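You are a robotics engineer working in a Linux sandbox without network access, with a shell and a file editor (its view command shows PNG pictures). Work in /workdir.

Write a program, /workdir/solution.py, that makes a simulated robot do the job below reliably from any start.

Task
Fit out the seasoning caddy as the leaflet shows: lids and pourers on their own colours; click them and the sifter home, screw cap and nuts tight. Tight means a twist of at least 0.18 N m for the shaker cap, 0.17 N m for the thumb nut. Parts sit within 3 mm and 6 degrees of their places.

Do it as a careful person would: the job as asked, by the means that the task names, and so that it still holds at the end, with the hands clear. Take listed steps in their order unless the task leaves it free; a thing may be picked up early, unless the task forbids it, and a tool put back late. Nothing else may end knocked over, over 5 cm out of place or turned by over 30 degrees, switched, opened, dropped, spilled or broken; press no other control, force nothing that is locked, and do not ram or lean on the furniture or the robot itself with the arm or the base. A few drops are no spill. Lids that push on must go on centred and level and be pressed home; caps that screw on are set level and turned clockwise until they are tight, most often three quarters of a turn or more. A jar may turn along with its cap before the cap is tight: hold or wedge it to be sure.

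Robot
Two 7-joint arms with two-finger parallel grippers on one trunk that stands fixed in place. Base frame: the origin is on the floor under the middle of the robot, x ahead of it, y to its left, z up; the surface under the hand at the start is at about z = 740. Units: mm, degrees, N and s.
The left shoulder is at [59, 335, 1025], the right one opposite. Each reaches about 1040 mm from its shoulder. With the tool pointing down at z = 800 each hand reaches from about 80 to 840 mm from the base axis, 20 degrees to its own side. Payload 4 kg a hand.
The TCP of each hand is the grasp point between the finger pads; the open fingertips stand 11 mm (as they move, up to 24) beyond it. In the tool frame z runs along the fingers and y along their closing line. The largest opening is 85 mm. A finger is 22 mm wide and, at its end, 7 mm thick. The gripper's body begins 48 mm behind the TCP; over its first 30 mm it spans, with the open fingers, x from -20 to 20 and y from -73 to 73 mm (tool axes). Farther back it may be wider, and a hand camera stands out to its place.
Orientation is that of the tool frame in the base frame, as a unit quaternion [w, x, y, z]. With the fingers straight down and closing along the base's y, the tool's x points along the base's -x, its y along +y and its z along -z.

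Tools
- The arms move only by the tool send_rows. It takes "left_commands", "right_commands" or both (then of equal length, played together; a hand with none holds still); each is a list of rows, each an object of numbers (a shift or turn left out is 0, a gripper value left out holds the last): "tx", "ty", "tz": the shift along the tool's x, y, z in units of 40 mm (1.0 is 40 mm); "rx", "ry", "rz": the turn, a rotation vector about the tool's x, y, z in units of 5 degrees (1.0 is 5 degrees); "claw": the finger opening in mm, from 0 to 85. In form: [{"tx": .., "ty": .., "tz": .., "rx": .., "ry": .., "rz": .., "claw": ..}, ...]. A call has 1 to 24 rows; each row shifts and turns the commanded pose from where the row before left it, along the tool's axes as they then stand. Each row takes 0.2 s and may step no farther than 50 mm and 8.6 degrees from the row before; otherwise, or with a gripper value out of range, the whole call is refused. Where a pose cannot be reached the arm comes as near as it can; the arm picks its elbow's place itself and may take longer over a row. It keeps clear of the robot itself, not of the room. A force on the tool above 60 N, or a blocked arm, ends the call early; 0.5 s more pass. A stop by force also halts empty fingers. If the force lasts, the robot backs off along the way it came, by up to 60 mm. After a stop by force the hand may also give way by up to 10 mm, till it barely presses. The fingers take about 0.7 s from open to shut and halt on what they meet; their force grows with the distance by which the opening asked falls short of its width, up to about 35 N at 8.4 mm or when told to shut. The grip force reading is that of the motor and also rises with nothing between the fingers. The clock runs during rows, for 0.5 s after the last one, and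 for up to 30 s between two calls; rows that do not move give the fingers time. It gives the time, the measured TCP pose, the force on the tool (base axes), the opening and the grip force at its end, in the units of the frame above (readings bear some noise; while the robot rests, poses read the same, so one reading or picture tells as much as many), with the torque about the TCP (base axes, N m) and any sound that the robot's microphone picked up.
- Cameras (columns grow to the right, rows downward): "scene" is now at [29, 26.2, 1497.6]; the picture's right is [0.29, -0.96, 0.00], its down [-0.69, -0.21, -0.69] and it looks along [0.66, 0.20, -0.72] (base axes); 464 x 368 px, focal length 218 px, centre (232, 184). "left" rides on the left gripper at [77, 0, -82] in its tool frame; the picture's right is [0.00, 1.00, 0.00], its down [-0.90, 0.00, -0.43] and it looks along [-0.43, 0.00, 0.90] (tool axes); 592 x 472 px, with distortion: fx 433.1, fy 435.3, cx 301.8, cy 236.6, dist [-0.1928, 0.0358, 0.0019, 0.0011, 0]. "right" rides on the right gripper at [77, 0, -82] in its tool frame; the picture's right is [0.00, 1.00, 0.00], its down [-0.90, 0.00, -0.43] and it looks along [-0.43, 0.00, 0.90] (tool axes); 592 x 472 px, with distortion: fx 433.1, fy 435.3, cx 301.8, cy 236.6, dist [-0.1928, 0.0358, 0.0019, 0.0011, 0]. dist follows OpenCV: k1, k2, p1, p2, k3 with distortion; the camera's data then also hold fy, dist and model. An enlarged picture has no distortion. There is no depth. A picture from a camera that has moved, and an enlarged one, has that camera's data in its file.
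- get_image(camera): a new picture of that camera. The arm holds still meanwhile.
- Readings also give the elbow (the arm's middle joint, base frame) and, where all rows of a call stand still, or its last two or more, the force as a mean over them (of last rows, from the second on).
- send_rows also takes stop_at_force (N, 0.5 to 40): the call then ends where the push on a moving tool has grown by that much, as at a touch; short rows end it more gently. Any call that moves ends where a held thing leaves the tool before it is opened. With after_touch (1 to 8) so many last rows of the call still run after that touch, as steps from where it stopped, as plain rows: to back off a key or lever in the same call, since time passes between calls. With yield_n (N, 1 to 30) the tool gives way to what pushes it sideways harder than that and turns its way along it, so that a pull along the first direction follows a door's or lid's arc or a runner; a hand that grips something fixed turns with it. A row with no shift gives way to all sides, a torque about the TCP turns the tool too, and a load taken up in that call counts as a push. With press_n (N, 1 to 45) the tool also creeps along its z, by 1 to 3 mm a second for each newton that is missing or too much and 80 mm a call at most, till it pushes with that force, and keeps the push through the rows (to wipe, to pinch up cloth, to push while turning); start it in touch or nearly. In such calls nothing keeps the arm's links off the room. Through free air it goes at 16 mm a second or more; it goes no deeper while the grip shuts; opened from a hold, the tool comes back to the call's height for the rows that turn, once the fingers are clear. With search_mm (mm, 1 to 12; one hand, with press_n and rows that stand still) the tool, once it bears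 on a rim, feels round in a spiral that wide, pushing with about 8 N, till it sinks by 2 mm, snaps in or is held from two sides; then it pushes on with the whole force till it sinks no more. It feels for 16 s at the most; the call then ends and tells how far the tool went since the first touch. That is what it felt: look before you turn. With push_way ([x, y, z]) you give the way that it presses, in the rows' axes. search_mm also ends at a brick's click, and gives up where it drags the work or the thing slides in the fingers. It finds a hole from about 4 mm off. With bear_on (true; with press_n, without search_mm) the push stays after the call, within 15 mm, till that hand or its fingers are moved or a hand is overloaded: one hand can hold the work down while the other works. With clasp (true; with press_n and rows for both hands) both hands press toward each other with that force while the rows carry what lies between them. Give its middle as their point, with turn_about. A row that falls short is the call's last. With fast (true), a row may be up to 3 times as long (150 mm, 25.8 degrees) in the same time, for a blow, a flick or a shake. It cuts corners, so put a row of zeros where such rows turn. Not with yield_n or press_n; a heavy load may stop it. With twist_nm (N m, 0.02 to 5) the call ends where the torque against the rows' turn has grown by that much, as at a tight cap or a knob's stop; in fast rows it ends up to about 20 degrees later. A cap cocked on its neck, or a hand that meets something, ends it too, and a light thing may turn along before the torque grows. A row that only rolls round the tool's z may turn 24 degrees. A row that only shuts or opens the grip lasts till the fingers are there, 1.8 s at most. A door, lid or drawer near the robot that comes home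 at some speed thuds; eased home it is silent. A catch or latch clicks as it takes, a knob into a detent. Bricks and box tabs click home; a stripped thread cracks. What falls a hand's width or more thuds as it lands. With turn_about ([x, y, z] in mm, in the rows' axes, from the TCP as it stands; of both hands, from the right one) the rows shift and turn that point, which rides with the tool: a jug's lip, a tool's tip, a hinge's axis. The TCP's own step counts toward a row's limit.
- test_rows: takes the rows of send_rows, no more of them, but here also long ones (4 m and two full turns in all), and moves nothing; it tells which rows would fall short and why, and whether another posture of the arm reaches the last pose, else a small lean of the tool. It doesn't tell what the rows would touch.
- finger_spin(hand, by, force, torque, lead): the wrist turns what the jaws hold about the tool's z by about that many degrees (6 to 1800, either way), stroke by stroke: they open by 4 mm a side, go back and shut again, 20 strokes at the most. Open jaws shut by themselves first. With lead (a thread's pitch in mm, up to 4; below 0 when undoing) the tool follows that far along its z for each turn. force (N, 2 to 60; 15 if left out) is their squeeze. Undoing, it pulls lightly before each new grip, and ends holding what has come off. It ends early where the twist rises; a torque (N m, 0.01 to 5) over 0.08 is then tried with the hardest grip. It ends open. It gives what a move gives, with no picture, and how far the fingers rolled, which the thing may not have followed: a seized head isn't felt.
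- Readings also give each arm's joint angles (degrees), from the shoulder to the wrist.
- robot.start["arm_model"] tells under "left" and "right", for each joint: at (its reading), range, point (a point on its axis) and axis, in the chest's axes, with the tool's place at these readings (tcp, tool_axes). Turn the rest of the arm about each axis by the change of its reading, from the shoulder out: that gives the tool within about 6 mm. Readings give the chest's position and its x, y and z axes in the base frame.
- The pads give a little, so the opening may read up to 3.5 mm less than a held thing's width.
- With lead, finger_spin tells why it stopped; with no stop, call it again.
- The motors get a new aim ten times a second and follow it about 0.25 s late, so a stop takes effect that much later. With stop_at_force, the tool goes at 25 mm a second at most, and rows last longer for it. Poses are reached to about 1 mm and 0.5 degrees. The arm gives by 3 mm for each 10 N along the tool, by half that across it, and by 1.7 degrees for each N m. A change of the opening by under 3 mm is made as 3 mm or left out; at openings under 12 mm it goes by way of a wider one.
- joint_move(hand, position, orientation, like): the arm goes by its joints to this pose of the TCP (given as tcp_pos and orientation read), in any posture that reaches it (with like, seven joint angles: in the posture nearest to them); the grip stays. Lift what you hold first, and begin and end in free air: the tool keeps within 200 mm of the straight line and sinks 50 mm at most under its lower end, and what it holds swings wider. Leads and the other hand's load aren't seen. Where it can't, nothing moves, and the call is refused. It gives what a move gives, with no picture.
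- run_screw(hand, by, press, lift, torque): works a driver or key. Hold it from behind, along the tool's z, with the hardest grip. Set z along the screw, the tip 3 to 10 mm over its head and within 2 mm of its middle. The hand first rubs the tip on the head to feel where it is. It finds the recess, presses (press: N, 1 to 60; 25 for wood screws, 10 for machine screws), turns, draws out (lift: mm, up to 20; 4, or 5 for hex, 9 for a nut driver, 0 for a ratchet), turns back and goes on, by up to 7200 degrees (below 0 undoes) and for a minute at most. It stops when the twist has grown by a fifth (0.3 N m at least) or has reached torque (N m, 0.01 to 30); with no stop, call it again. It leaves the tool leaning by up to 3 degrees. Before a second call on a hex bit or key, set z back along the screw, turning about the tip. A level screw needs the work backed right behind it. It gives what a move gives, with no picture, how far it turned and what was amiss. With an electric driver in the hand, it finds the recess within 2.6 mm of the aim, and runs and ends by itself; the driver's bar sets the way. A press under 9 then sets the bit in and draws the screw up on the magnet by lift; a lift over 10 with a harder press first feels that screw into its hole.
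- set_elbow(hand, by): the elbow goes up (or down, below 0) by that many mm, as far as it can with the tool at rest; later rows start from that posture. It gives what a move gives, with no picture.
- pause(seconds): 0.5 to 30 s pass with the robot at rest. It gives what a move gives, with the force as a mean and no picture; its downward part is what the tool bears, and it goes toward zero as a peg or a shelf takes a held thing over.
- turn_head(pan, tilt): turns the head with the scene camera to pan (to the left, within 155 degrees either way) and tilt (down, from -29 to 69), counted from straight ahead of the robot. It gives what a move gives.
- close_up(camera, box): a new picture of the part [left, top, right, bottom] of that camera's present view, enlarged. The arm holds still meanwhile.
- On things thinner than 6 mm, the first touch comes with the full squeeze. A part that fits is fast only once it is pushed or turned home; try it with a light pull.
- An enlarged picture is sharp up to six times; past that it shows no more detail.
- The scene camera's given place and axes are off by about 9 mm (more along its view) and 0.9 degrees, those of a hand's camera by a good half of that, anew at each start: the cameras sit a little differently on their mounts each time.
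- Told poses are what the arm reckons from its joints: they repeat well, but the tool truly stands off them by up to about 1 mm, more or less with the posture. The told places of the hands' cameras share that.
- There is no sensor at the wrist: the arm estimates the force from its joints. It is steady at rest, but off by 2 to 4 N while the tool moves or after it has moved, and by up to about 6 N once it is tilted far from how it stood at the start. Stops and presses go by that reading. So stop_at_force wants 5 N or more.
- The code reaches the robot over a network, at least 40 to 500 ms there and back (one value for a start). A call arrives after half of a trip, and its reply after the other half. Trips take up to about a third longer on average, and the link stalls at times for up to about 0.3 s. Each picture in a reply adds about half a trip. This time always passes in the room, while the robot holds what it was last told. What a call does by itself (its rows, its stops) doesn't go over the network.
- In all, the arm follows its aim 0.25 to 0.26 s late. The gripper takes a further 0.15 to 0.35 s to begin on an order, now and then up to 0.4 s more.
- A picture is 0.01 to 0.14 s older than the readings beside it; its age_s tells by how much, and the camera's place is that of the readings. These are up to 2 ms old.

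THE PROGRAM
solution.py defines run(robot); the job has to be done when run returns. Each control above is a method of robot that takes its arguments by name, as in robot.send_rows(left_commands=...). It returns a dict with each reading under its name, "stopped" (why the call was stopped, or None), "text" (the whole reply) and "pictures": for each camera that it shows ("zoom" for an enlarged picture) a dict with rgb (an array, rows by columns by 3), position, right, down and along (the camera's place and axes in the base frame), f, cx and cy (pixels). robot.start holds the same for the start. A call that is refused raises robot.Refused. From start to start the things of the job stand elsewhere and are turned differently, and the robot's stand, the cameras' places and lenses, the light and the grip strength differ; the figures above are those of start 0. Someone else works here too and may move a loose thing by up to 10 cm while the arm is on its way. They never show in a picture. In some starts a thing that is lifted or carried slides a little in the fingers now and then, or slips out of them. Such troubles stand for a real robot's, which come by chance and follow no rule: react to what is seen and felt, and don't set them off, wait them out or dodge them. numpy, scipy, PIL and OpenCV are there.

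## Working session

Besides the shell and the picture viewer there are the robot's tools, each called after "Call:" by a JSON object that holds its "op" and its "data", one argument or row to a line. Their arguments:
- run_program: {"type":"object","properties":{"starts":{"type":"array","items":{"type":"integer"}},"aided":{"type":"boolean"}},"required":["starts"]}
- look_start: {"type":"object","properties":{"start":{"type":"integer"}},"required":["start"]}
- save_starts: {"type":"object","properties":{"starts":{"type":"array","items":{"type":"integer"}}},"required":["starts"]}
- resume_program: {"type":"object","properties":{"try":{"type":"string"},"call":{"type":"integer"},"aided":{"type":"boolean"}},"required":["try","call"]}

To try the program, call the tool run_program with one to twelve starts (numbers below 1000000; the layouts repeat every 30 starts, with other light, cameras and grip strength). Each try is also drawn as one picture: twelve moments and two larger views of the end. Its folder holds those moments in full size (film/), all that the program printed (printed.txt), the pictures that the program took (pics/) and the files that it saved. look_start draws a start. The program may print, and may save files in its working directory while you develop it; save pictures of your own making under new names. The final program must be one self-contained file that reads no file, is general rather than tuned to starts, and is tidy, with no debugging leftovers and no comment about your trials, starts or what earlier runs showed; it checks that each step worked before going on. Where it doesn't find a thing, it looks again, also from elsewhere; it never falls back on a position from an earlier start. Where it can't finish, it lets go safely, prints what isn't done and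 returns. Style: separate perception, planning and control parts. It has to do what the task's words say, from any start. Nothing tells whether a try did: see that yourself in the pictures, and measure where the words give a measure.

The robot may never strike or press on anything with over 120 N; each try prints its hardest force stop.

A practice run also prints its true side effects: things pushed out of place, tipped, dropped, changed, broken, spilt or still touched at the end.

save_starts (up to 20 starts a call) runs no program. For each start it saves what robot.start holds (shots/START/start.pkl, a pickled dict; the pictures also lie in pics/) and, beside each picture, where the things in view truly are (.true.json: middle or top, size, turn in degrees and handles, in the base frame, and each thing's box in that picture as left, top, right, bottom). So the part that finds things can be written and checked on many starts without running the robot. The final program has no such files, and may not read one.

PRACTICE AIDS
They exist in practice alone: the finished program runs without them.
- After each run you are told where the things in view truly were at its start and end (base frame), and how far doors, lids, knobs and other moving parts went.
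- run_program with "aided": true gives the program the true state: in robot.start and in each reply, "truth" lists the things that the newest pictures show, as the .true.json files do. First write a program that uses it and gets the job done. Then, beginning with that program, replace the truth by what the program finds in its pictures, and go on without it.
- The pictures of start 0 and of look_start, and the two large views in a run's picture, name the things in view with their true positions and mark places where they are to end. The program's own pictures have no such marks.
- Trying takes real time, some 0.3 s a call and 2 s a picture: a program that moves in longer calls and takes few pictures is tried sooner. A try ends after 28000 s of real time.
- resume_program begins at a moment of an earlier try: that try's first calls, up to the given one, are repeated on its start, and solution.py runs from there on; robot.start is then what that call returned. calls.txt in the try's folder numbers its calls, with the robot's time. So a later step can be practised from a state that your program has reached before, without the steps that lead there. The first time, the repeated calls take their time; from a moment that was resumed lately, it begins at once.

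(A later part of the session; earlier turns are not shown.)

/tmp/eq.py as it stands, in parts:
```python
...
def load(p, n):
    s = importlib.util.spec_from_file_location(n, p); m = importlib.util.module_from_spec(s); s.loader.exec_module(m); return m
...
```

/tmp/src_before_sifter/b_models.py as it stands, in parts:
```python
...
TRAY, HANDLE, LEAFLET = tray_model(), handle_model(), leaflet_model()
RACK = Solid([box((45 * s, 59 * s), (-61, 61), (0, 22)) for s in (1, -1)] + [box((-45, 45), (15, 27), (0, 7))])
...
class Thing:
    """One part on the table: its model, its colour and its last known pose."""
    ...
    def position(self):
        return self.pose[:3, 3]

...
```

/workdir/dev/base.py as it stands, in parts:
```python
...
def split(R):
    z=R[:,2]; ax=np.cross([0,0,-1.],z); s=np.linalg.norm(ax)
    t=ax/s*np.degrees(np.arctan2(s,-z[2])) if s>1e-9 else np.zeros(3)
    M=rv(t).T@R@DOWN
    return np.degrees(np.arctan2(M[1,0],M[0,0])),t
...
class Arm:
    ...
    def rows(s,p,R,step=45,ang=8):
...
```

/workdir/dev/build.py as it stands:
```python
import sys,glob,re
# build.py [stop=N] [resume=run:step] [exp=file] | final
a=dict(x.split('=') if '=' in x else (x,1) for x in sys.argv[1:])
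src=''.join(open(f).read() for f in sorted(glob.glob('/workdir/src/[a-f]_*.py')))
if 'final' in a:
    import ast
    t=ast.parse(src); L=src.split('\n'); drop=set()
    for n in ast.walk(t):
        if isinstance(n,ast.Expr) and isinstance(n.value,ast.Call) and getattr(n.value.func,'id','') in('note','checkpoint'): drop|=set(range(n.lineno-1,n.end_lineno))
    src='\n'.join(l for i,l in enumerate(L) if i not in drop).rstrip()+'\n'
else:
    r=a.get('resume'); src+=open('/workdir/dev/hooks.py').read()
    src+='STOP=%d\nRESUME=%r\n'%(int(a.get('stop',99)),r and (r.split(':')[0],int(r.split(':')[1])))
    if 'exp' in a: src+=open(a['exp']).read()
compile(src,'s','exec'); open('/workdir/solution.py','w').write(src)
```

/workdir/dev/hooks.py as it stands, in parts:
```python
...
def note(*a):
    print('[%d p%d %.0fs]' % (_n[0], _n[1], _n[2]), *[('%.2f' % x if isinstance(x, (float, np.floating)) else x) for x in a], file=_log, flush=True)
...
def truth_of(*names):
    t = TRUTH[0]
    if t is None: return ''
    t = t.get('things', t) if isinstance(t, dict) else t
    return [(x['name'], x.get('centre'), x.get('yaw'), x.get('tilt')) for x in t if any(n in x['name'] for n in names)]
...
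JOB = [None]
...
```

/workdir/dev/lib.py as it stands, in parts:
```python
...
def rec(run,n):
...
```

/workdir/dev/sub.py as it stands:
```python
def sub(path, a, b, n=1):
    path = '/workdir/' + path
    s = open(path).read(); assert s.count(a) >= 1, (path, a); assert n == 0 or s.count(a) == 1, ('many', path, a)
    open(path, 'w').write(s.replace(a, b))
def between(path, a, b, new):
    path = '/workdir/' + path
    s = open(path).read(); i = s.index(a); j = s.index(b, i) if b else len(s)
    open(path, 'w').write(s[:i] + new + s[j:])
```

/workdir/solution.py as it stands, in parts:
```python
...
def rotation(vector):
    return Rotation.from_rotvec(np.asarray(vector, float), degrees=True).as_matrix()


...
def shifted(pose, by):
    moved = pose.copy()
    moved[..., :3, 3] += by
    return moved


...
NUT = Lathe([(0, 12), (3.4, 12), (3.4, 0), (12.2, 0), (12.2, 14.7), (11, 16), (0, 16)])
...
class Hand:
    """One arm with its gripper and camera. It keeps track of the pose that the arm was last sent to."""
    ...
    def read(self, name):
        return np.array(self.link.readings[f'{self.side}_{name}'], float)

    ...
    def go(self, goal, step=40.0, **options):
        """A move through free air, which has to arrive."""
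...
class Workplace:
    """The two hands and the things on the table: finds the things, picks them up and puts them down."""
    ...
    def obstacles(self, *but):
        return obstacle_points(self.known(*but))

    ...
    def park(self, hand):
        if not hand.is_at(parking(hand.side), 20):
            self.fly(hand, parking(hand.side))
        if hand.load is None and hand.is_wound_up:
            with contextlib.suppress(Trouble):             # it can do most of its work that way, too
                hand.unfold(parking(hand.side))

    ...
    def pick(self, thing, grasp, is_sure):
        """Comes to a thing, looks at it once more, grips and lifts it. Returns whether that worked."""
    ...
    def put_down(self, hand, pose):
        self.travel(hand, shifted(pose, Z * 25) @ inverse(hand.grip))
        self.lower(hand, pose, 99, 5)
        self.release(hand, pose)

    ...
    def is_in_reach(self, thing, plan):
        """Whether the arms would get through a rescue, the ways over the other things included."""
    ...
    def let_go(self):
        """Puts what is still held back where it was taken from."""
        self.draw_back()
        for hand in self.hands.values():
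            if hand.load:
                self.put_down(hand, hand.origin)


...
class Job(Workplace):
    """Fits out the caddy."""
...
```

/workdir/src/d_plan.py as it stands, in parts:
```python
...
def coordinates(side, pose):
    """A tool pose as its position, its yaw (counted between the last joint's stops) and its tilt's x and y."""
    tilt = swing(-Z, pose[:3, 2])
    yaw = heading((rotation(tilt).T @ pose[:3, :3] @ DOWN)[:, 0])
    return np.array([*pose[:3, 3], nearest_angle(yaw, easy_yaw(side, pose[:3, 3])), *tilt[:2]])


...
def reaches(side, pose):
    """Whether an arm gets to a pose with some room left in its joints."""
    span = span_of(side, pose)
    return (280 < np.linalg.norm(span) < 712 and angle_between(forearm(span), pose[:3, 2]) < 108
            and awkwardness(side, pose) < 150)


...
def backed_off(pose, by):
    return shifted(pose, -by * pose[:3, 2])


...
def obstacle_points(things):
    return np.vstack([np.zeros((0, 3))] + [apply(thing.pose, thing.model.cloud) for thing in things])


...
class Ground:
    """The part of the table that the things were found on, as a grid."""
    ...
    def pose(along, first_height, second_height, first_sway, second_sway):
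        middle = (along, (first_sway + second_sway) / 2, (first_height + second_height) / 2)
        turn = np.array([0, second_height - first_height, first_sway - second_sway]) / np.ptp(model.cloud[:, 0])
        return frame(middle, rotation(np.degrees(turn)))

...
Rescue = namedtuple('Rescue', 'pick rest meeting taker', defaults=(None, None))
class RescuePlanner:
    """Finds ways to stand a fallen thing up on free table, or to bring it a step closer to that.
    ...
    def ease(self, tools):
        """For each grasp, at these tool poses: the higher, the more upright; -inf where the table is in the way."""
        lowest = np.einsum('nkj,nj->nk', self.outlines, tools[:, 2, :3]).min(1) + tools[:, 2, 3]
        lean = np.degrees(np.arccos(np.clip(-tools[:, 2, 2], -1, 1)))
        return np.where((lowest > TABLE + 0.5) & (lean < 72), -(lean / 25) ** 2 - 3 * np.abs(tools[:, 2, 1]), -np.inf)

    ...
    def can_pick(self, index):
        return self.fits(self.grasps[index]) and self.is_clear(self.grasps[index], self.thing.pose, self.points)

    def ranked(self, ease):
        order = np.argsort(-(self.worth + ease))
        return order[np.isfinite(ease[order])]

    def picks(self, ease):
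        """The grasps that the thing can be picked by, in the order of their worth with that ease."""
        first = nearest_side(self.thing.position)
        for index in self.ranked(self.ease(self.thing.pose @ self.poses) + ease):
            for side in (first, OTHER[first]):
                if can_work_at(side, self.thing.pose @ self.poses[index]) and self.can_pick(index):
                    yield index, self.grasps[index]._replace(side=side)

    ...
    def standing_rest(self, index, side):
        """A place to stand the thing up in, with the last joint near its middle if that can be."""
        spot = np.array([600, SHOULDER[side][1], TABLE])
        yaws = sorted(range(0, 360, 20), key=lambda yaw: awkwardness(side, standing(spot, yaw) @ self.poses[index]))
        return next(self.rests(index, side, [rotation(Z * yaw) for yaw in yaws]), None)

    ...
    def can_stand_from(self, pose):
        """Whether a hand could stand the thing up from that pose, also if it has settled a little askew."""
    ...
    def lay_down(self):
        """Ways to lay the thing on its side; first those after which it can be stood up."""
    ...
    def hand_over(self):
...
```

```bash
cd /workdir && cat > /tmp/p5.py <<'EOF'
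exec(open('/workdir/dev/sub.py').read())
between('src/d_plan.py', "        for test, count in (", "                rest = next(filter(",
'''        toward, aside = (0, -25, 25), (-60, 60, -100, 100, -140, 140, 180)
        for test, yaws, count in ((self.can_stand_from, toward + aside, 8), (len, toward, 30), (len, aside, 30)):
            for index, grasp in itertools.islice(self.picks(self.ease(tools)), count):
                attitudes = [rotation(Z * yaw) @ lying[index] for yaw in yaws]
''')
between('src/d_plan.py', "        for test, yaws, count in (", "    def hand_over(self):",
'''        for is_choosy, yaws in ((True, toward + aside), (False, toward), (False, aside)):
            for index, grasp in itertools.islice(self.picks(self.ease(tools)), 8 if is_choosy else 30):
                rests = self.rests(index, grasp.side, [rotation(Z * yaw) @ lying[index] for yaw in yaws])
                rest = next((pose for pose in rests if not is_choosy or self.can_stand_from(pose)), None)
                if rest is not None:
                    yield Rescue(grasp, rest)

''')
EOF
python3 /tmp/p5.py; cat > dev/x17.py <<'EOF'
CAP_ = 1500
START = int(os.getcwd().split('start')[-1]) % 30
_steps = Job.steps
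Job.steps = lambda self: _steps(self)[-3:]
class Skip(Exception): pass
_ratchet, _carry, _bring, _send = Hand.ratchet, Job.carry_out, Workplace.bring, Hand.send
CUR = [None]
def _ratchet2(self, *a):
    if CUR[0] is JOB[0].nuts[0] or START in (26, 29): self.go(backed_off(self.aim, 80), 10); raise Skip
    return _ratchet(self, *a)
def lay(job, nut, flip):
    for h in job.hands.values(): job.park(h)
    pl = RescuePlanner(nut, job.obstacles(nut), job.ground, 14)
    if not flip: pl.can_stand_from = lambda pose: False
    plan = next(p for p in pl.lay_down() if job.is_in_reach(nut, p))
    note('LAY', plan.rest[:3, 3], plan.rest[:3, 2])
    hand = job.hands[plan.pick.side]
    if job.pick(nut, plan.pick, True): job.put_down(hand, plan.rest)
    nut.is_lost = True
def _carry2(self, thing, step, where):
    CUR[0] = thing
    try:
        if thing.model is NUT and START in (26, 29): lay(self, thing, START == 29)
        return _carry(self, thing, step, where)
    except Skip: note('SKIP', truth_of('nut', 'caddy'))
    except Trouble as t:
        note('GIVEN UP', t); print('GIVEN UP', t); self.let_go()
DROP = {}
def _bring2(self, hand, goal, target, entry):
    t = hand.load
    if t.model is NUT and START in (27, 28):
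        DROP.setdefault(id(t), {27: (0.3, 0.15), 28: (0.5, 0.4)}[START][self.nuts.index(t)]); hand.armed = DROP[id(t)]
    try: goal = _bring(self, hand, goal, target, entry)
    finally: hand.armed = None
    if t.model is NUT and START in (24, 27):
        goal = shifted(goal, np.array({24: ((2.5, 0, 0), (-1.5, 2, 0)), 27: ((0, -3, 0), (-2, -1, 0))}[START][self.nuts.index(t)]))
    return goal
def _send2(self, rows, **o):
    if getattr(self, 'armed', None) and self.load and len(rows) > 4 and abs(sum(r.get('tx', 0) ** 2 + r.get('ty', 0) ** 2 for r in rows)) > 0.5:
        k = max(1, int(self.armed * len(rows))); self.armed = DROP[id(self.load)] = None
        _send(self, rows[:k], **o)
        note('INJECT', self.load.name, k, len(rows), (self.pose @ self.grip)[:3, 3])
        _send(self, [{'claw': min(85, self.opening + 5)}, {}, {}]); _send(self, [{'claw': 0}])
        return 'stopped (injected): the held thing left the tool'
    return _send(self, rows, **o)
Hand.ratchet, Job.carry_out, Workplace.bring, Hand.send = _ratchet2, _carry2, _bring2, _send2
Job.check_jars = lambda self: None
EOF
python3 dev/build.py final && python3 dev/lint.py; awk 'length>120' solution.py; cp solution.py /tmp/final_v3.py; python3 dev/build.py exp=dev/x17.py; tail -75 solution.py | head -28
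```

```text
UNUSED run
UNUSED GLOBAL run
['open']
    for t, r in zip(job.things, d['riders']):
        for i in r: job.things[i].mount_on(t)
    job.ground = Ground(job.things)
    if 'ground' in d: job.ground.__dict__.update(d['ground'])
    job.shorts = [job.things[i] for i in d['shorts']]; job.nuts = [job.things[i] for i in d['nuts']]; _n[:] = d['n']
    for s, (m, c, a) in d['hands'].items(): job.hands[s].mount, job.hands[s].camera_shift, job.hands[s].aim = m, c, a
_run = run
def run(robot):
    robot = Spy(robot)
    try:
        if RESUME:
            _survey, _steps = Job.survey, Job.steps
            job = Job(robot); restore(job, '/workdir/runs/%s/cp%d.pkl' % RESUME)
            if EXPERIMENT: EXPERIMENT(job, robot)
            else:
                for thing, step, where in job.steps()[RESUME[1]:]:
                    checkpoint(job, thing); job.carry_out(thing, step, where)
                checkpoint(job, None); job.check_jars(); job.leave()
        elif EXPERIMENT:
            job = Job(robot); job.survey(); checkpoint(job, job.long); EXPERIMENT(job, robot)
        else: _run(robot)
    except SystemExit: pass
    except Exception:
        note(traceback.format_exc()); print(traceback.format_exc().strip().split('\n')[-1][:200])
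    note('END real', round(time.time() - _t0))
EXPERIMENT = None; CAP_ = 4200
STOP=99
RESUME=None
```

Call:
{"op": "run_program", "data": {
  "starts": [24,25,26,27,28,29],
  "aided": true
}}

```text
start 24: the program ran to its end; ended at 475 s after 240 calls; force stops 0; side effects: none; picture: runs/045_start24/film.png
truly, at the start (base frame, mm): caddy tray middle [603.0, 199.0, 764.0], turned -84.0 degrees; long divider middle [621.0, 449.0, 767.0], turned -7.0 degrees; short divider middle [626.0, 490.0, 767.0], turned -7.0 degrees; short divider middle [631.0, 532.0, 767.0], turned -7.0 degrees; salt pot middle [672.0, -236.0, 772.0], turned -97.0 degrees; sugar pot middle [680.0, -29.0, 772.0], turned -91.0 degrees; pepper pot middle [679.0, -115.0, 772.0], turned -106.0 degrees; soy cruet middle [782.0, -129.0, 785.0], turned -95.0 degrees; vinegar cruet middle [765.0, -51.0, 785.0], turned -74.0 degrees; chilli shaker middle [772.0, -256.0, 780.0], turned -105.0 degrees; carrying handle middle [769.0, 228.0, 801.0], turned -97.0 degrees; pot lid middle [579.0, -132.0, 753.0], turned -99.0 degrees; pot lid middle [580.0, -251.0, 753.0], turned -88.0 degrees; pot lid middle [597.0, -24.0, 753.0], turned -97.0 degrees; pourer middle [474.0, 85.0, 755.0], turned -120.0 degrees; pourer middle [461.0, -65.0, 755.0], turned -61.0 degrees
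truly, at the end (base frame, mm): caddy tray middle [605.0, 201.0, 764.0], turned -86.0 degrees; long divider middle [621.0, 449.0, 767.0], turned -7.0 degrees; short divider middle [626.0, 490.0, 767.0], turned -7.0 degrees; short divider middle [631.0, 532.0, 767.0], turned -7.0 degrees; salt pot middle [672.0, -236.0, 772.0], turned -97.0 degrees; sugar pot middle [680.0, -29.0, 772.0], turned -91.0 degrees; pepper pot middle [679.0, -115.0, 772.0], turned -106.0 degrees; soy cruet middle [782.0, -129.0, 785.0], turned -95.0 degrees; vinegar cruet middle [765.0, -51.0, 785.0], turned -74.0 degrees; chilli shaker middle [772.0, -256.0, 780.0], turned -105.0 degrees; carrying handle middle [606.0, 201.0, 835.0], turned -86.0 degrees; pot lid middle [579.0, -132.0, 753.0], turned -99.0 degrees; pot lid middle [580.0, -251.0, 753.0], turned -88.0 degrees; pot lid middle [597.0, -24.0, 753.0], turned -97.0 degrees; pourer middle [461.0, -65.0, 755.0], turned -61.0 degrees; sifter middle [497.0, -192.0, 746.0], turned -101.0 degrees
The caddy is fitted out.

start 25: the program ran to its end; ended at 438 s after 211 calls; force stops 0; side effects: none; picture: runs/045_start25/film.png
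truly, at the start (base frame, mm): caddy tray middle [589.0, 210.0, 764.0], turned -81.0 degrees; long divider middle [570.0, 455.0, 767.0], turned 0.0 degrees; short divider middle [569.0, 497.0, 767.0], turned 0.0 degrees; short divider middle [569.0, 539.0, 767.0], turned 0.0 degrees; salt pot middle [700.0, -245.0, 772.0], turned -101.0 degrees; sugar pot middle [705.0, -31.0, 772.0], turned -79.0 degrees; pepper pot middle [673.0, -112.0, 772.0], turned -88.0 degrees; soy cruet middle [801.0, -128.0, 785.0], turned -114.0 degrees; vinegar cruet middle [790.0, -14.0, 785.0], turned -94.0 degrees; chilli shaker middle [788.0, -237.0, 780.0], turned -75.0 degrees; carrying handle middle [759.0, 247.0, 801.0], turned -90.0 degrees; pot lid middle [589.0, -126.0, 753.0], turned -77.0 degrees; pot lid middle [615.0, -239.0, 753.0], turned -88.0 degrees; pot lid middle [598.0, -11.0, 753.0], turned -94.0 degrees; pourer middle [492.0, -44.0, 755.0], turned -68.0 degrees; pourer middle [479.0, -127.0, 755.0], turned -77.0 degrees
truly, at the end (base frame, mm): caddy tray middle [592.0, 212.0, 764.0], turned -82.0 degrees; long divider middle [570.0, 455.0, 767.0], turned 0.0 degrees; short divider middle [569.0, 497.0, 767.0], turned 0.0 degrees; short divider middle [569.0, 539.0, 767.0], turned 0.0 degrees; salt pot middle [700.0, -245.0, 772.0], turned -101.0 degrees; sugar pot middle [705.0, -31.0, 772.0], turned -79.0 degrees; pepper pot middle [673.0, -112.0, 772.0], turned -88.0 degrees; soy cruet middle [801.0, -128.0, 785.0], turned -114.0 degrees; vinegar cruet middle [790.0, -14.0, 785.0], turned -94.0 degrees; chilli shaker middle [788.0, -237.0, 780.0], turned -75.0 degrees; carrying handle middle [593.0, 212.0, 835.0], turned -82.0 degrees; pot lid middle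 [589.0, -126.0, 753.0], turned -77.0 degrees; pot lid middle [615.0, -239.0, 753.0], turned -88.0 degrees; pot lid middle [598.0, -11.0, 753.0], turned -94.0 degrees; pourer middle [492.0, -44.0, 755.0], turned -68.0 degrees; pourer middle [479.0, -127.0, 755.0], turned -77.0 degrees
The caddy is fitted out.

start 26: the program ran to its end; ended at 1240 s after 588 calls; force stops 0; side effects: none; picture: runs/045_start26/film.png
truly, at the start (base frame, mm): caddy tray middle [578.0, 221.0, 764.0], turned -88.0 degrees; long divider middle [696.0, 449.0, 767.0], turned -3.0 degrees; short divider middle [698.0, 491.0, 767.0], turned -3.0 degrees; short divider middle [700.0, 533.0, 767.0], turned -3.0 degrees; salt pot middle [663.0, -196.0, 772.0], turned -90.0 degrees; sugar pot middle [674.0, -22.0, 772.0], turned -86.0 degrees; pepper pot middle [665.0, -107.0, 772.0], turned -91.0 degrees; soy cruet middle [789.0, -118.0, 785.0], turned -108.0 degrees; vinegar cruet middle [779.0, -38.0, 785.0], turned -80.0 degrees; chilli shaker middle [889.0, -150.0, 780.0], turned -126.0 degrees; carrying handle middle [770.0, 185.0, 801.0], turned -78.0 degrees; pot lid middle [587.0, -113.0, 753.0], turned -93.0 degrees; pot lid middle [575.0, -189.0, 753.0], turned -87.0 degrees; pot lid middle [578.0, -25.0, 753.0], turned -84.0 degrees; pourer middle [487.0, 8.0, 755.0], turned -67.0 degrees; pourer middle [492.0, -86.0, 755.0], turned -73.0 degrees
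truly, at the end (base frame, mm): caddy tray middle [581.0, 222.0, 764.0], turned -88.0 degrees; long divider middle [696.0, 449.0, 767.0], turned -3.0 degrees; short divider middle [698.0, 491.0, 767.0], turned -3.0 degrees; short divider middle [700.0, 533.0, 767.0], turned -3.0 degrees; salt pot middle [663.0, -196.0, 772.0], turned -90.0 degrees; sugar pot middle [674.0, -22.0, 772.0], turned -86.0 degrees; pepper pot middle [665.0, -107.0, 772.0], turned -91.0 degrees; soy cruet middle [789.0, -118.0, 785.0], turned -108.0 degrees; vinegar cruet middle [779.0, -38.0, 785.0], turned -80.0 degrees; chilli shaker middle [889.0, -150.0, 780.0], turned -126.0 degrees; carrying handle middle [583.0, 221.0, 835.0], turned -88.0 degrees; pot lid middle [587.0, -113.0, 753.0], turned -93.0 degrees; pot lid middle [575.0, -189.0, 753.0], turned -87.0 degrees; pot lid middle [578.0, -25.0, 753.0], turned -84.0 degrees; pourer middle [487.0, 8.0, 755.0], turned -67.0 degrees; pourer middle [492.0, -86.0, 755.0], turned -73.0 degrees
Setback with the thumb nut: the thumb nut could not be gripped.
TIME CAP

start 27: the program ran to its end; ended at 519 s after 279 calls; force stops 0; side effects: none; picture: runs/045_start27/film.png
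truly, at the start (base frame, mm): caddy tray middle [599.0, 218.0, 764.0], turned -92.0 degrees; long divider middle [665.0, 434.0, 767.0], turned 2.0 degrees; short divider middle [663.0, 476.0, 767.0], turned 2.0 degrees; short divider middle [662.0, 518.0, 767.0], turned 2.0 degrees; salt pot middle [693.0, -220.0, 772.0], turned -78.0 degrees; sugar pot middle [670.0, -24.0, 772.0], turned -109.0 degrees; pepper pot middle [678.0, -136.0, 772.0], turned -95.0 degrees; soy cruet middle [783.0, -146.0, 785.0], turned -114.0 degrees; vinegar cruet middle [756.0, 7.0, 785.0], turned -83.0 degrees; chilli shaker middle [873.0, -157.0, 780.0], turned -110.0 degrees; carrying handle middle [776.0, 219.0, 801.0], turned -87.0 degrees; pot lid middle [591.0, -134.0, 753.0], turned -88.0 degrees; pot lid middle [572.0, -258.0, 753.0], turned -102.0 degrees; pot lid middle [590.0, -28.0, 753.0], turned -91.0 degrees; pourer middle [455.0, -24.0, 755.0], turned -92.0 degrees; pourer middle [499.0, -121.0, 755.0], turned -117.0 degrees
truly, at the end (base frame, mm): caddy tray middle [601.0, 218.0, 764.0], turned -93.0 degrees; long divider middle [665.0, 434.0, 767.0], turned 2.0 degrees; short divider middle [663.0, 476.0, 767.0], turned 2.0 degrees; short divider middle [662.0, 518.0, 767.0], turned 2.0 degrees; salt pot middle [693.0, -220.0, 772.0], turned -78.0 degrees; sugar pot middle [670.0, -24.0, 772.0], turned -109.0 degrees; pepper pot middle [678.0, -136.0, 772.0], turned -95.0 degrees; soy cruet middle [783.0, -146.0, 785.0], turned -114.0 degrees; vinegar cruet middle [756.0, 7.0, 785.0], turned -83.0 degrees; chilli shaker middle [873.0, -157.0, 780.0], turned -110.0 degrees; carrying handle middle [603.0, 218.0, 835.0], turned -93.0 degrees; pot lid middle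 [591.0, -134.0, 753.0], turned -88.0 degrees; pot lid middle [572.0, -258.0, 753.0], turned -102.0 degrees; pot lid middle [590.0, -28.0, 753.0], turned -91.0 degrees; pourer middle [455.0, -24.0, 755.0], turned -92.0 degrees; pourer middle [499.0, -121.0, 755.0], turned -117.0 degrees
Setback with the thumb nut: the left hand was stopped (injected): the held thing left the tool.
Setback with the thumb nut: the left hand was stopped (injected): the held thing left the tool.
The caddy is fitted out.

start 28: the program ran to its end; ended at 569 s after 276 calls; force stops 0; side effects: none; picture: runs/045_start28/film.png
truly, at the start (base frame, mm): caddy tray middle [574.0, 201.0, 764.0], turned -73.0 degrees; long divider middle [721.0, 455.0, 767.0], turned -3.0 degrees; short divider middle [723.0, 497.0, 767.0], turned -3.0 degrees; short divider middle [725.0, 538.0, 767.0], turned -3.0 degrees; salt pot middle [724.0, -248.0, 772.0], turned -72.0 degrees; sugar pot middle [687.0, -33.0, 772.0], turned -85.0 degrees; pepper pot middle [683.0, -129.0, 772.0], turned -100.0 degrees; soy cruet middle [783.0, -116.0, 785.0], turned -105.0 degrees; vinegar cruet middle [770.0, -35.0, 785.0], turned -90.0 degrees; chilli shaker middle [875.0, -158.0, 780.0], turned -121.0 degrees; carrying handle middle [769.0, 170.0, 801.0], turned -89.0 degrees; pot lid middle [591.0, -125.0, 753.0], turned -72.0 degrees; pot lid middle [628.0, -214.0, 753.0], turned -106.0 degrees; pot lid middle [599.0, -44.0, 753.0], turned -93.0 degrees; pourer middle [456.0, -58.0, 755.0], turned -122.0 degrees; pourer middle [449.0, -133.0, 755.0], turned -92.0 degrees
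truly, at the end (base frame, mm): caddy tray middle [589.0, 207.0, 764.0], turned -78.0 degrees; long divider middle [721.0, 455.0, 767.0], turned -3.0 degrees; short divider middle [723.0, 497.0, 767.0], turned -3.0 degrees; short divider middle [725.0, 538.0, 767.0], turned -3.0 degrees; salt pot middle [724.0, -248.0, 772.0], turned -72.0 degrees; sugar pot middle [687.0, -33.0, 772.0], turned -85.0 degrees; pepper pot middle [683.0, -129.0, 772.0], turned -100.0 degrees; soy cruet middle [783.0, -116.0, 785.0], turned -105.0 degrees; vinegar cruet middle [770.0, -35.0, 785.0], turned -90.0 degrees; chilli shaker middle [875.0, -158.0, 780.0], turned -121.0 degrees; carrying handle middle [590.0, 206.0, 835.0], turned -79.0 degrees; pot lid middle [591.0, -125.0, 753.0], turned -72.0 degrees; pot lid middle [628.0, -214.0, 753.0], turned -106.0 degrees; pot lid middle [599.0, -44.0, 753.0], turned -93.0 degrees; pourer middle [456.0, -58.0, 755.0], turned -122.0 degrees; pourer middle [449.0, -133.0, 755.0], turned -92.0 degrees
Setback with the thumb nut: the left hand was stopped (injected): the held thing left the tool.
Setback with the thumb nut: the left hand was stopped (injected): the held thing left the tool.
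The caddy is fitted out.

start 29: the program ran to its end; ended at 491 s after 273 calls; force stops 0; side effects: none; picture: runs/045_start29/film.png
truly, at the start (base frame, mm): caddy tray middle [601.0, 209.0, 764.0], turned -102.0 degrees; long divider middle [658.0, 439.0, 767.0], turned 5.0 degrees; short divider middle [654.0, 480.0, 767.0], turned 5.0 degrees; short divider middle [650.0, 522.0, 767.0], turned 5.0 degrees; salt pot middle [708.0, -213.0, 772.0], turned -74.0 degrees; sugar pot middle [675.0, -25.0, 772.0], turned -81.0 degrees; pepper pot middle [688.0, -108.0, 772.0], turned -95.0 degrees; soy cruet middle [870.0, -38.0, 785.0], turned -73.0 degrees; vinegar cruet middle [767.0, -70.0, 785.0], turned -87.0 degrees; chilli shaker middle [877.0, -144.0, 780.0], turned -92.0 degrees; carrying handle middle [750.0, 200.0, 801.0], turned -90.0 degrees; pot lid middle [595.0, -125.0, 753.0], turned -79.0 degrees; pot lid middle [607.0, -211.0, 753.0], turned -80.0 degrees; pot lid middle [579.0, -39.0, 753.0], turned -98.0 degrees; pourer middle [501.0, -24.0, 755.0], turned -76.0 degrees; pourer middle [458.0, -125.0, 755.0], turned -72.0 degrees
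truly, at the end (base frame, mm): caddy tray middle [597.0, 210.0, 764.0], turned -102.0 degrees; long divider middle [658.0, 439.0, 767.0], turned 5.0 degrees; short divider middle [654.0, 480.0, 767.0], turned 5.0 degrees; short divider middle [650.0, 522.0, 767.0], turned 5.0 degrees; salt pot middle [708.0, -213.0, 772.0], turned -74.0 degrees; sugar pot middle [675.0, -25.0, 772.0], turned -81.0 degrees; pepper pot middle [688.0, -108.0, 772.0], turned -95.0 degrees; soy cruet middle [870.0, -38.0, 785.0], turned -73.0 degrees; vinegar cruet middle [767.0, -70.0, 785.0], turned -87.0 degrees; chilli shaker middle [877.0, -144.0, 780.0], turned -92.0 degrees; carrying handle middle [598.0, 209.0, 835.0], turned -102.0 degrees; pot lid middle [595.0, -125.0, 753.0], turned -79.0 degrees; pot lid middle [607.0, -211.0, 753.0], turned -80.0 degrees; pot lid middle [579.0, -39.0, 753.0], turned -98.0 degrees; pourer middle [501.0, -24.0, 755.0], turned -76.0 degrees; pourer middle [458.0, -125.0, 755.0], turned -72.0 degrees
The caddy is fitted out.
```

```bash
cd /workdir; for s in 24 25 27 28 29; do echo "== $s"; sed -n '/step 1 thumb/,$p' runs/045_start$s/log.txt | grep -E "\] (down|rub|hunt|rescue|LAY|INJECT|TROUBLE|nut \[|END|held)" | cut -c1-118 | awk '/rub/{n++; last=$0; if(n==1)print; next} {if(n){print n" rubs, last "last; n=0}; print}'; done
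```

```text
== 24
[111 p31 232s] held [ 0.09 -0.08 -0.56]
[120 p32 244s] down [-0.9   0.72  3.73] [-2.2  1.5  8.8]
[121 p32 245s] rub [-1.    0.72  3.63] [-0.6  1.6  4. ]
5 rubs, last [125 p32 248s] rub [-2.29  0.49  1.83] [ 0.3  1.2 -0.3]
[146 p36 278s] held [-0.04 -0.03  0.61]
[155 p37 293s] down [ 0.24 -1.79 -0.17] [ 1.1 -2.7  2. ]
[174 p39 347s] nut [  15.8  -148.44   41.28] [-1.5  0.3  0.1] [('caddy tray', [602.0, 201.0, 764.0], -84.0, 0)]
[186 p40 386s] nut [  15.47 -148.91   39.22] [ 0.5  1.7 -0.6] [('caddy tray', [602.0, 200.0, 764.0], -84.0, 0)]
[198 p41 424s] nut [  15.06 -147.76   37.28] [-0.2 -1.  -0.3] [('caddy tray', [603.0, 201.0, 764.0], -85.0, 0)]
[220 p42 453s] nut [  15.32 -148.99   38.76] [ 1.  -0.7 -2.1] [('caddy tray', [605.0, 202.0, 764.0], -86.0, 0)]
[240 p42 475s] END real 716
== 25
[84 p25 180s] held [0.14 0.11 1.08]
[93 p26 193s] down [ 0.04  0.33 -0.51] [ 0.2 -0.3  3.3]
[113 p30 224s] held [-0.32  0.14  0.11]
[124 p31 242s] down [-0.5   0.28 -0.05] [ 0.4 -1.   4.1]
[144 p33 297s] nut [  22.51 -147.42   41.93] [ 2.3 -0.1  0.5] [('caddy tray', [590.0, 211.0, 764.0], -81.0, 0)]
[156 p34 340s] nut [  21.86 -147.32   39.32] [ 1.9 -0.8  1.2] [('caddy tray', [590.0, 211.0, 764.0], -81.0, 0)]
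[168 p35 382s] nut [  21.54 -146.89   37.99] [ 0.9 -1.2  0.4] [('caddy tray', [590.0, 212.0, 764.0], -81.0, 0)]
[190 p36 413s] nut [  22.4  -146.93   38.08] [0.2 0.6 1.3] [('caddy tray', [592.0, 212.0, 764.0], -82.0, 0)]
[211 p36 438s] END real 674
== 27
[89 p25 187s] held [-1.7  -0.03  0.99]
[92 p25 191s] INJECT thumb nut 4 16 [570.54 556.24 805.68]
[94 p25 194s] TROUBLE the left hand was stopped (injected): the held thing left the tool
[116 p33 221s] hunt thumb nut [572.18 556.7  760.  ] 5 0.62 [571.89 556.85 740.  ] 0.00 []
[123 p35 238s] held [-0.89 -0.06 -0.07]
[131 p36 248s] down [-0.53  0.82 -0.27] [-0.7  1.8  3. ]
[150 p40 277s] held [-1.16 -0.02 -0.06]
[152 p40 280s] INJECT thumb nut 4 29 [487.16 526.6  765.74]
[154 p40 282s] TROUBLE the left hand was stopped (injected): the held thing left the tool
[175 p48 309s] hunt thumb nut [488.52 527.13 760.  ] 5 0.63 [488.63 527.26 740.  ] 0.00 []
[182 p50 325s] held [-0.9  -0.08 -0.49]
[193 p51 341s] down [-0.74  0.69 -0.04] [-1.1  0.8  3.2]
[213 p53 391s] nut [  -5.94 -149.62   41.76] [-0.7 -0.5  0. ] [('caddy tray', [599.0, 219.0, 764.0], -92.0, 0)]
[225 p54 430s] nut [  -5.82 -149.78   39.36] [-1.3 -0.5  0.5] [('caddy tray', [599.0, 218.0, 764.0], -92.0, 0)]
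[237 p55 469s] nut [  -5.47 -149.98   37.98] [-1.1 -0.3  0. ] [('caddy tray', [600.0, 218.0, 764.0], -92.0, 0)]
[259 p56 497s] nut [  -5.61 -150.02   37.7 ] [0.  0.4 0.1] [('caddy tray', [601.0, 218.0, 764.0], -93.0, 0)]
[279 p56 518s] END real 777
== 28
[87 p25 198s] held [-0.12  0.06  0.89]
[90 p25 202s] INJECT thumb nut 5 10 [529.61 426.24 850.08]
[92 p25 206s] TROUBLE the left hand was stopped (injected): the held thing left the tool
[113 p33 238s] hunt thumb nut [529.85 425.08 760.  ] 5 0.58 [529.95 425.19 740.  ] 0.00 []
[120 p35 253s] held [-0.35  0.05  0.53]
[129 p36 268s] down [-0.13  0.08 -0.16] [0.6 0.9 1.4]
[148 p40 299s] held [0.49 0.15 0.71]
[151 p40 306s] INJECT thumb nut 10 25 [537.95 396.23 872.65]
[153 p40 309s] TROUBLE the left hand was stopped (injected): the held thing left the tool
[174 p48 337s] hunt thumb nut [538.12 395.88 760.  ] 5 0.57 [537.87 396.26 740.  ] 0.00 []
[181 p50 353s] held [ 0.51  0.16 -0.13]
[190 p51 369s] down [ 0.04 -0.07 -0.2 ] [ 0.4 -0.5  3.7]
[210 p53 424s] nut [  43.72 -143.96   41.2 ] [-0.5  2.6  0. ] [('caddy tray', [577.0, 202.0, 764.0], -73.0, 0)]
[222 p54 467s] nut [  43.35 -143.9    39.19] [-0.9  0.2 -1.2] [('caddy tray', [577.0, 202.0, 764.0], -73.0, 0)]
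[234 p55 509s] nut [  42.95 -144.17   37.03] [-1.9  1.4  1.3] [('caddy tray', [577.0, 202.0, 764.0], -74.0, 0)]
[256 p56 542s] nut [  42.65 -143.52   36.8 ] [-0.4  0.2 -0.1] [('caddy tray', [588.0, 206.0, 764.0], -78.0, 0)]
[276 p56 569s] END real 839
== 29
[80 p22 183s] LAY [603.42 682.53 752.2 ] [-0.84 -0.54  0.  ]
[87 p24 193s] held [ 0.84  0.22 -0.25]
[93 p24 204s] down [0.15 0.53 0.96] [-2.4  3.7  6.1]
[115 p31 234s] hunt thumb nut [596.2  679.47 760.  ] 5 0.62 [602.98 683.44 752.2 ] 90.00 []
[118 p31 244s] rescue thumb nut 14 [521.8  528.19 740.  ] 1.00 False
[125 p33 254s] held [-0.33  0.01 -0.07]
[131 p33 265s] down [-0.93 -0.33 -0.61] [-2.8 -0.9  7.1]
[148 p38 288s] hunt thumb nut [521.72 528.16 748.  ] 5 0.53 [520.78 528.29 740.  ] 0.00 []
[155 p40 302s] held [ 0.11 -0.01 -0.23]
[164 p41 314s] down [-0.51 -0.32 -0.3 ] [-1.2  1.1  1.8]
[177 p42 334s] LAY [648.88 636.73 752.16] [-0.89 -0.46  0.  ]
[184 p44 344s] held [ 0.96  0.19 -0.42]
[190 p44 356s] down [-0.13 -0.01  1.15] [-2.3  3.7 -1.8]
[214 p51 390s] hunt thumb nut [641.05 634.51 760.  ] 5 0.52 [648.07 637.91 752.2 ] 90.00 []
[217 p51 400s] rescue thumb nut 14 [491.81 558.17 740.  ] 1.00 False
[224 p53 410s] held [-0.48  0.08 -0.33]
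[230 p53 421s] down [-0.59 -0.24 -0.34] [-1.4 -1.1  6.4]
[246 p58 444s] hunt thumb nut [491.72 558.16 748.  ] 5 0.64 [490.71 558.33 740.  ] 0.00 []
[253 p60 459s] held [ 0.32 -0.03 -0.18]
[262 p61 474s] down [-0.25 -0.49 -0.05] [-0.3  0.3  1.5]
[273 p62 491s] END real 718
```

```bash
cd /workdir && sed -n '/step 1 thumb/,$p' runs/045_start26/log.txt | grep -E "\] (down|rub|hunt|rescue|LAY|TROUBLE|END|pick|grip|=====|SKIP)|test_rows" | cut -c1-200 | head -60
```

```text
[75 p22 199s] =========== step 1 thumb nut call 75 real 270
[78 p22 205s]   <test_rows> None | every row is in reach
[78 p22 205s] LAY [526.32 752.84 752.16] [-0.75 -0.67  0.  ]
[78 p22 205s] pick thumb nut left 24.40 [573.08 639.27 767.17  90.    30.    -0.  ]
[84 p23 220s] grip 23.50 36.2
[91 p24 235s] down [-0.15 -0.27  0.26] [-0.5  0.9  8. ]
[113 p31 277s] hunt thumb nut [517.41 749.82 760.  ] 5 0.46 [523.05 755.45 752.2 ] 90.00 []
[116 p31 288s]   <test_rows> None | every row is in reach
[116 p31 288s] rescue thumb nut 14 [520.38 537.61 740.  ] 1.00 False
[116 p31 288s] pick thumb nut left 24.40 [502.61 737.55 763.27 221.22  39.54 -45.13]
[122 p32 302s] grip 24.80 36.0
[129 p33 316s] down [-0.02 -0.49  0.32] [ 0.7 -2.2  8.1]
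[146 p38 347s] hunt thumb nut [520.3  537.57 748.  ] 5 0.47 [519.69 537.32 740.  ] 0.00 []
[146 p38 347s] pick thumb nut left 24.40 [519.69 537.32 771.13 189.47   0.     0.  ]
[152 p39 364s] grip 23.90 35.5
[162 p41 380s] down [ 0.23  0.01 -0.34] [-0.6 -1.9  3.4]
[172 p42 399s] SKIP [('caddy tray', [581.0, 222.0, 764.0], -88.0, 0)]
[172 p42 399s] =========== step 2 thumb nut call 172 real 529
[175 p42 404s]   <test_rows> None | every row is in reach
[175 p42 404s] LAY [602.2  646.62 752.2 ] [-0.87 -0.5   0.  ]
[175 p42 404s] pick thumb nut left 24.40 [620.35 604.34 767.17 285.   -28.98  -7.76]
[181 p43 418s] grip 23.50 35.7
[188 p44 433s] down [-0.51  0.53  0.45] [-1.8  2.4  8.8]
[215 p51 493s] hunt thumb nut [592.58 645.78 760.  ] 5 0.47 [599.21 650.19 752.2 ] 90.00 []
[218 p51 504s]   <test_rows> None | every row is in reach
[218 p51 504s] rescue thumb nut 14 [541.54 722.58 752.2 ] 0.00 False
[218 p51 504s] pick thumb nut left 24.40 [592.25 646.24 765.33 209.59  -0.    -0.  ]
[224 p52 516s] grip 24.80 35.0
[230 p53 527s] down [-0.82 -0.21 -0.17] [-0.8 -0.3  0. ]
[246 p58 557s] hunt thumb nut [535.3  717.57 752.12] 5 0.49 [540.61 722.7  752.2 ] 90.00 []
[249 p58 568s]   <test_rows> None | every row is in reach
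[249 p58 568s] rescue thumb nut 14 [541.54 722.58 752.2 ] 0.00 False
[249 p58 568s] pick thumb nut left 24.40 [534.34 717.72 765.33 218.48   0.    -0.  ]
[255 p59 581s] grip 24.80 36.1
[260 p60 590s] down [-0.6  -0.18 -0.08] [-1.5 -2.3  7.6]
[276 p65 618s] hunt thumb nut [535.3  717.57 752.12] 5 0.49 [540.53 722.01 752.2 ] 90.00 []
[279 p65 629s]   <test_rows> None | every row is in reach
[279 p65 629s] rescue thumb nut 14 [541.54 722.58 752.2 ] 0.00 False
[279 p65 629s] pick thumb nut left 24.40 [534.27 717.02 765.33 218.57  -0.    -0.  ]
[285 p66 640s] grip 24.80 36.1
[291 p67 650s] down [-0.64  0.05 -0.  ] [-2.6 -2.2  7.7]
[307 p72 678s] hunt thumb nut [535.3  717.57 752.12] 5 0.49 [540.47 722.56 752.2 ] 90.00 []
[310 p72 690s]   <test_rows> None | every row is in reach
[310 p72 690s] rescue thumb nut 14 [541.54 722.58 752.2 ] 0.00 False
[310 p72 690s] pick thumb nut left 24.40 [534.21 717.57 765.33 218.55   0.    -0.  ]
[316 p73 701s] grip 24.80 35.9
[322 p74 710s] down [-0.5   0.04  0.  ] [ 0.1 -1.5  6.2]
[338 p79 740s] hunt thumb nut [535.3  717.57 752.12] 5 0.50 [540.37 722.9  752.2 ] 90.00 []
[341 p79 751s]   <test_rows> None | every row is in reach
[341 p79 751s] rescue thumb nut 14 [541.54 722.58 752.2 ] 0.00 False
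[341 p79 751s] pick thumb nut left 24.40 [534.14 717.88 765.33 218.88   0.    -0.  ]
[347 p80 762s] grip 24.80 35.6
[353 p81 772s] down [ 0.04 -0.67 -0.19] [-0.7 -3.1  7.7]
[369 p86 802s] hunt thumb nut [535.3  717.57 752.12] 5 0.49 [540.49 722.06 752.2 ] 90.00 []
[372 p86 814s]   <test_rows> None | every row is in reach
[372 p86 814s] rescue thumb nut 14 [541.54 722.58 752.2 ] 0.00 False
[372 p86 814s] pick thumb nut left 24.40 [534.27 717.03 765.33 218.92   0.    -0.  ]
[378 p87 825s] grip 24.80 35.5
[384 p88 834s] down [-0.16 -0.05  0.01] [ 0.  -3.   7.8]
[400 p93 863s] hunt thumb nut [535.3  717.57 752.12] 5 0.49 [540.8  722.77 752.2 ] 90.00 []
```

```bash
cd /workdir && cat > /tmp/t5.py <<'EOF'
exec(open('/workdir/dev/lib.py').read())
d=pickle.load(open('runs/045_start26/cp2.pkl','rb'))
for n in (52,59):
    v=rec('045_start26',n); th=v.things
    rack=Thing('r',RACK,'bamboo'); rack.pose=d['poses'][-2]; lf=Thing('l',LEAFLET,'printed'); lf.pose=d['poses'][-1]
    G=Ground(th); G.__dict__.update(d['ground'])
    nut=max(th[18:],key=lambda t:t.position[1]); known=[t for t in th if t is not nut]+[rack,lf]
    print(nut.pose[:3,2],nut.position,G.low,G.high)
    pl=RescuePlanner(nut,obstacle_points(known),G,14)
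    print('spots',np.round(pl.spots['left'])[:,:2].tolist())
    for i in pl.ranked(pl.upright+pl.ease(nut.pose@pl.poses)):
        t=nut.pose@pl.poses[i]; print(i,coordinates('left',t),[bool(reaches('left',a)) for a in (t,backed_off(t,70),shifted(t,Z*90))],pl.can_pick(i),pl.standing_rest(i,'left') is not None)
    print(pl.can_stand_from(nut.pose))
EOF
python3 /tmp/t5.py; grep -n get_image runs/044_start25/calls.txt | tail -12 | cut -d: -f1 | tr '\n' ' '; sed -n 724,742p runs/044_start25/calls.txt | cut -d' ' -f1,2 | tr '\n' ';'; echo; sed -n 812,824p runs/043_start20/calls.txt | cut -d' ' -f1,2| tr '\n' ';'
```

```text
[-0.87 -0.49  0.  ] [599.21 650.19 752.2 ] [ 475.3  -287.43] [888.36 748.89]
spots [[535.0, 643.0], [535.0, 718.0], [520.0, 568.0], [520.0, 493.0], [595.0, 598.0], [715.0, 358.0]]
462 [575.59 636.78 763.27 209.59  29.62 -52.18] [True, False, True] True True
True
[-0.78 -0.62 -0.  ] [540.61 722.7  752.2 ] [ 475.3  -287.43] [888.36 748.89]
spots [[535.0, 718.0], [535.0, 643.0], [520.0, 568.0], [520.0, 493.0], [595.0, 598.0], [715.0, 358.0]]
462 [519.34 705.8  763.27 218.48  37.33 -46.97] [True, False, True] True True
True
751 757 773 775 778 782 788 804 806 809 813 819 724 1321.2;725 1322.3;726 1322.5;727 1323.5;728 1325.6;729 1326.7;730 1328.4;731 1330.5;732 1332.0;733 1337.5;734 1338.8;735 1340.5;736 1342.9;737 1344.1;738 1345.6;739 1346.7;740 1347.8;741 1350.8;742 1351.1;
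812 1364.2;813 1365.1;814 1367.0;815 1368.0;816 1369.6;817 1371.1;818 1372.5;819 1373.5;820 1374.2;821 1376.0;822 1376.8;823 1376.8;824 1379.8;
```

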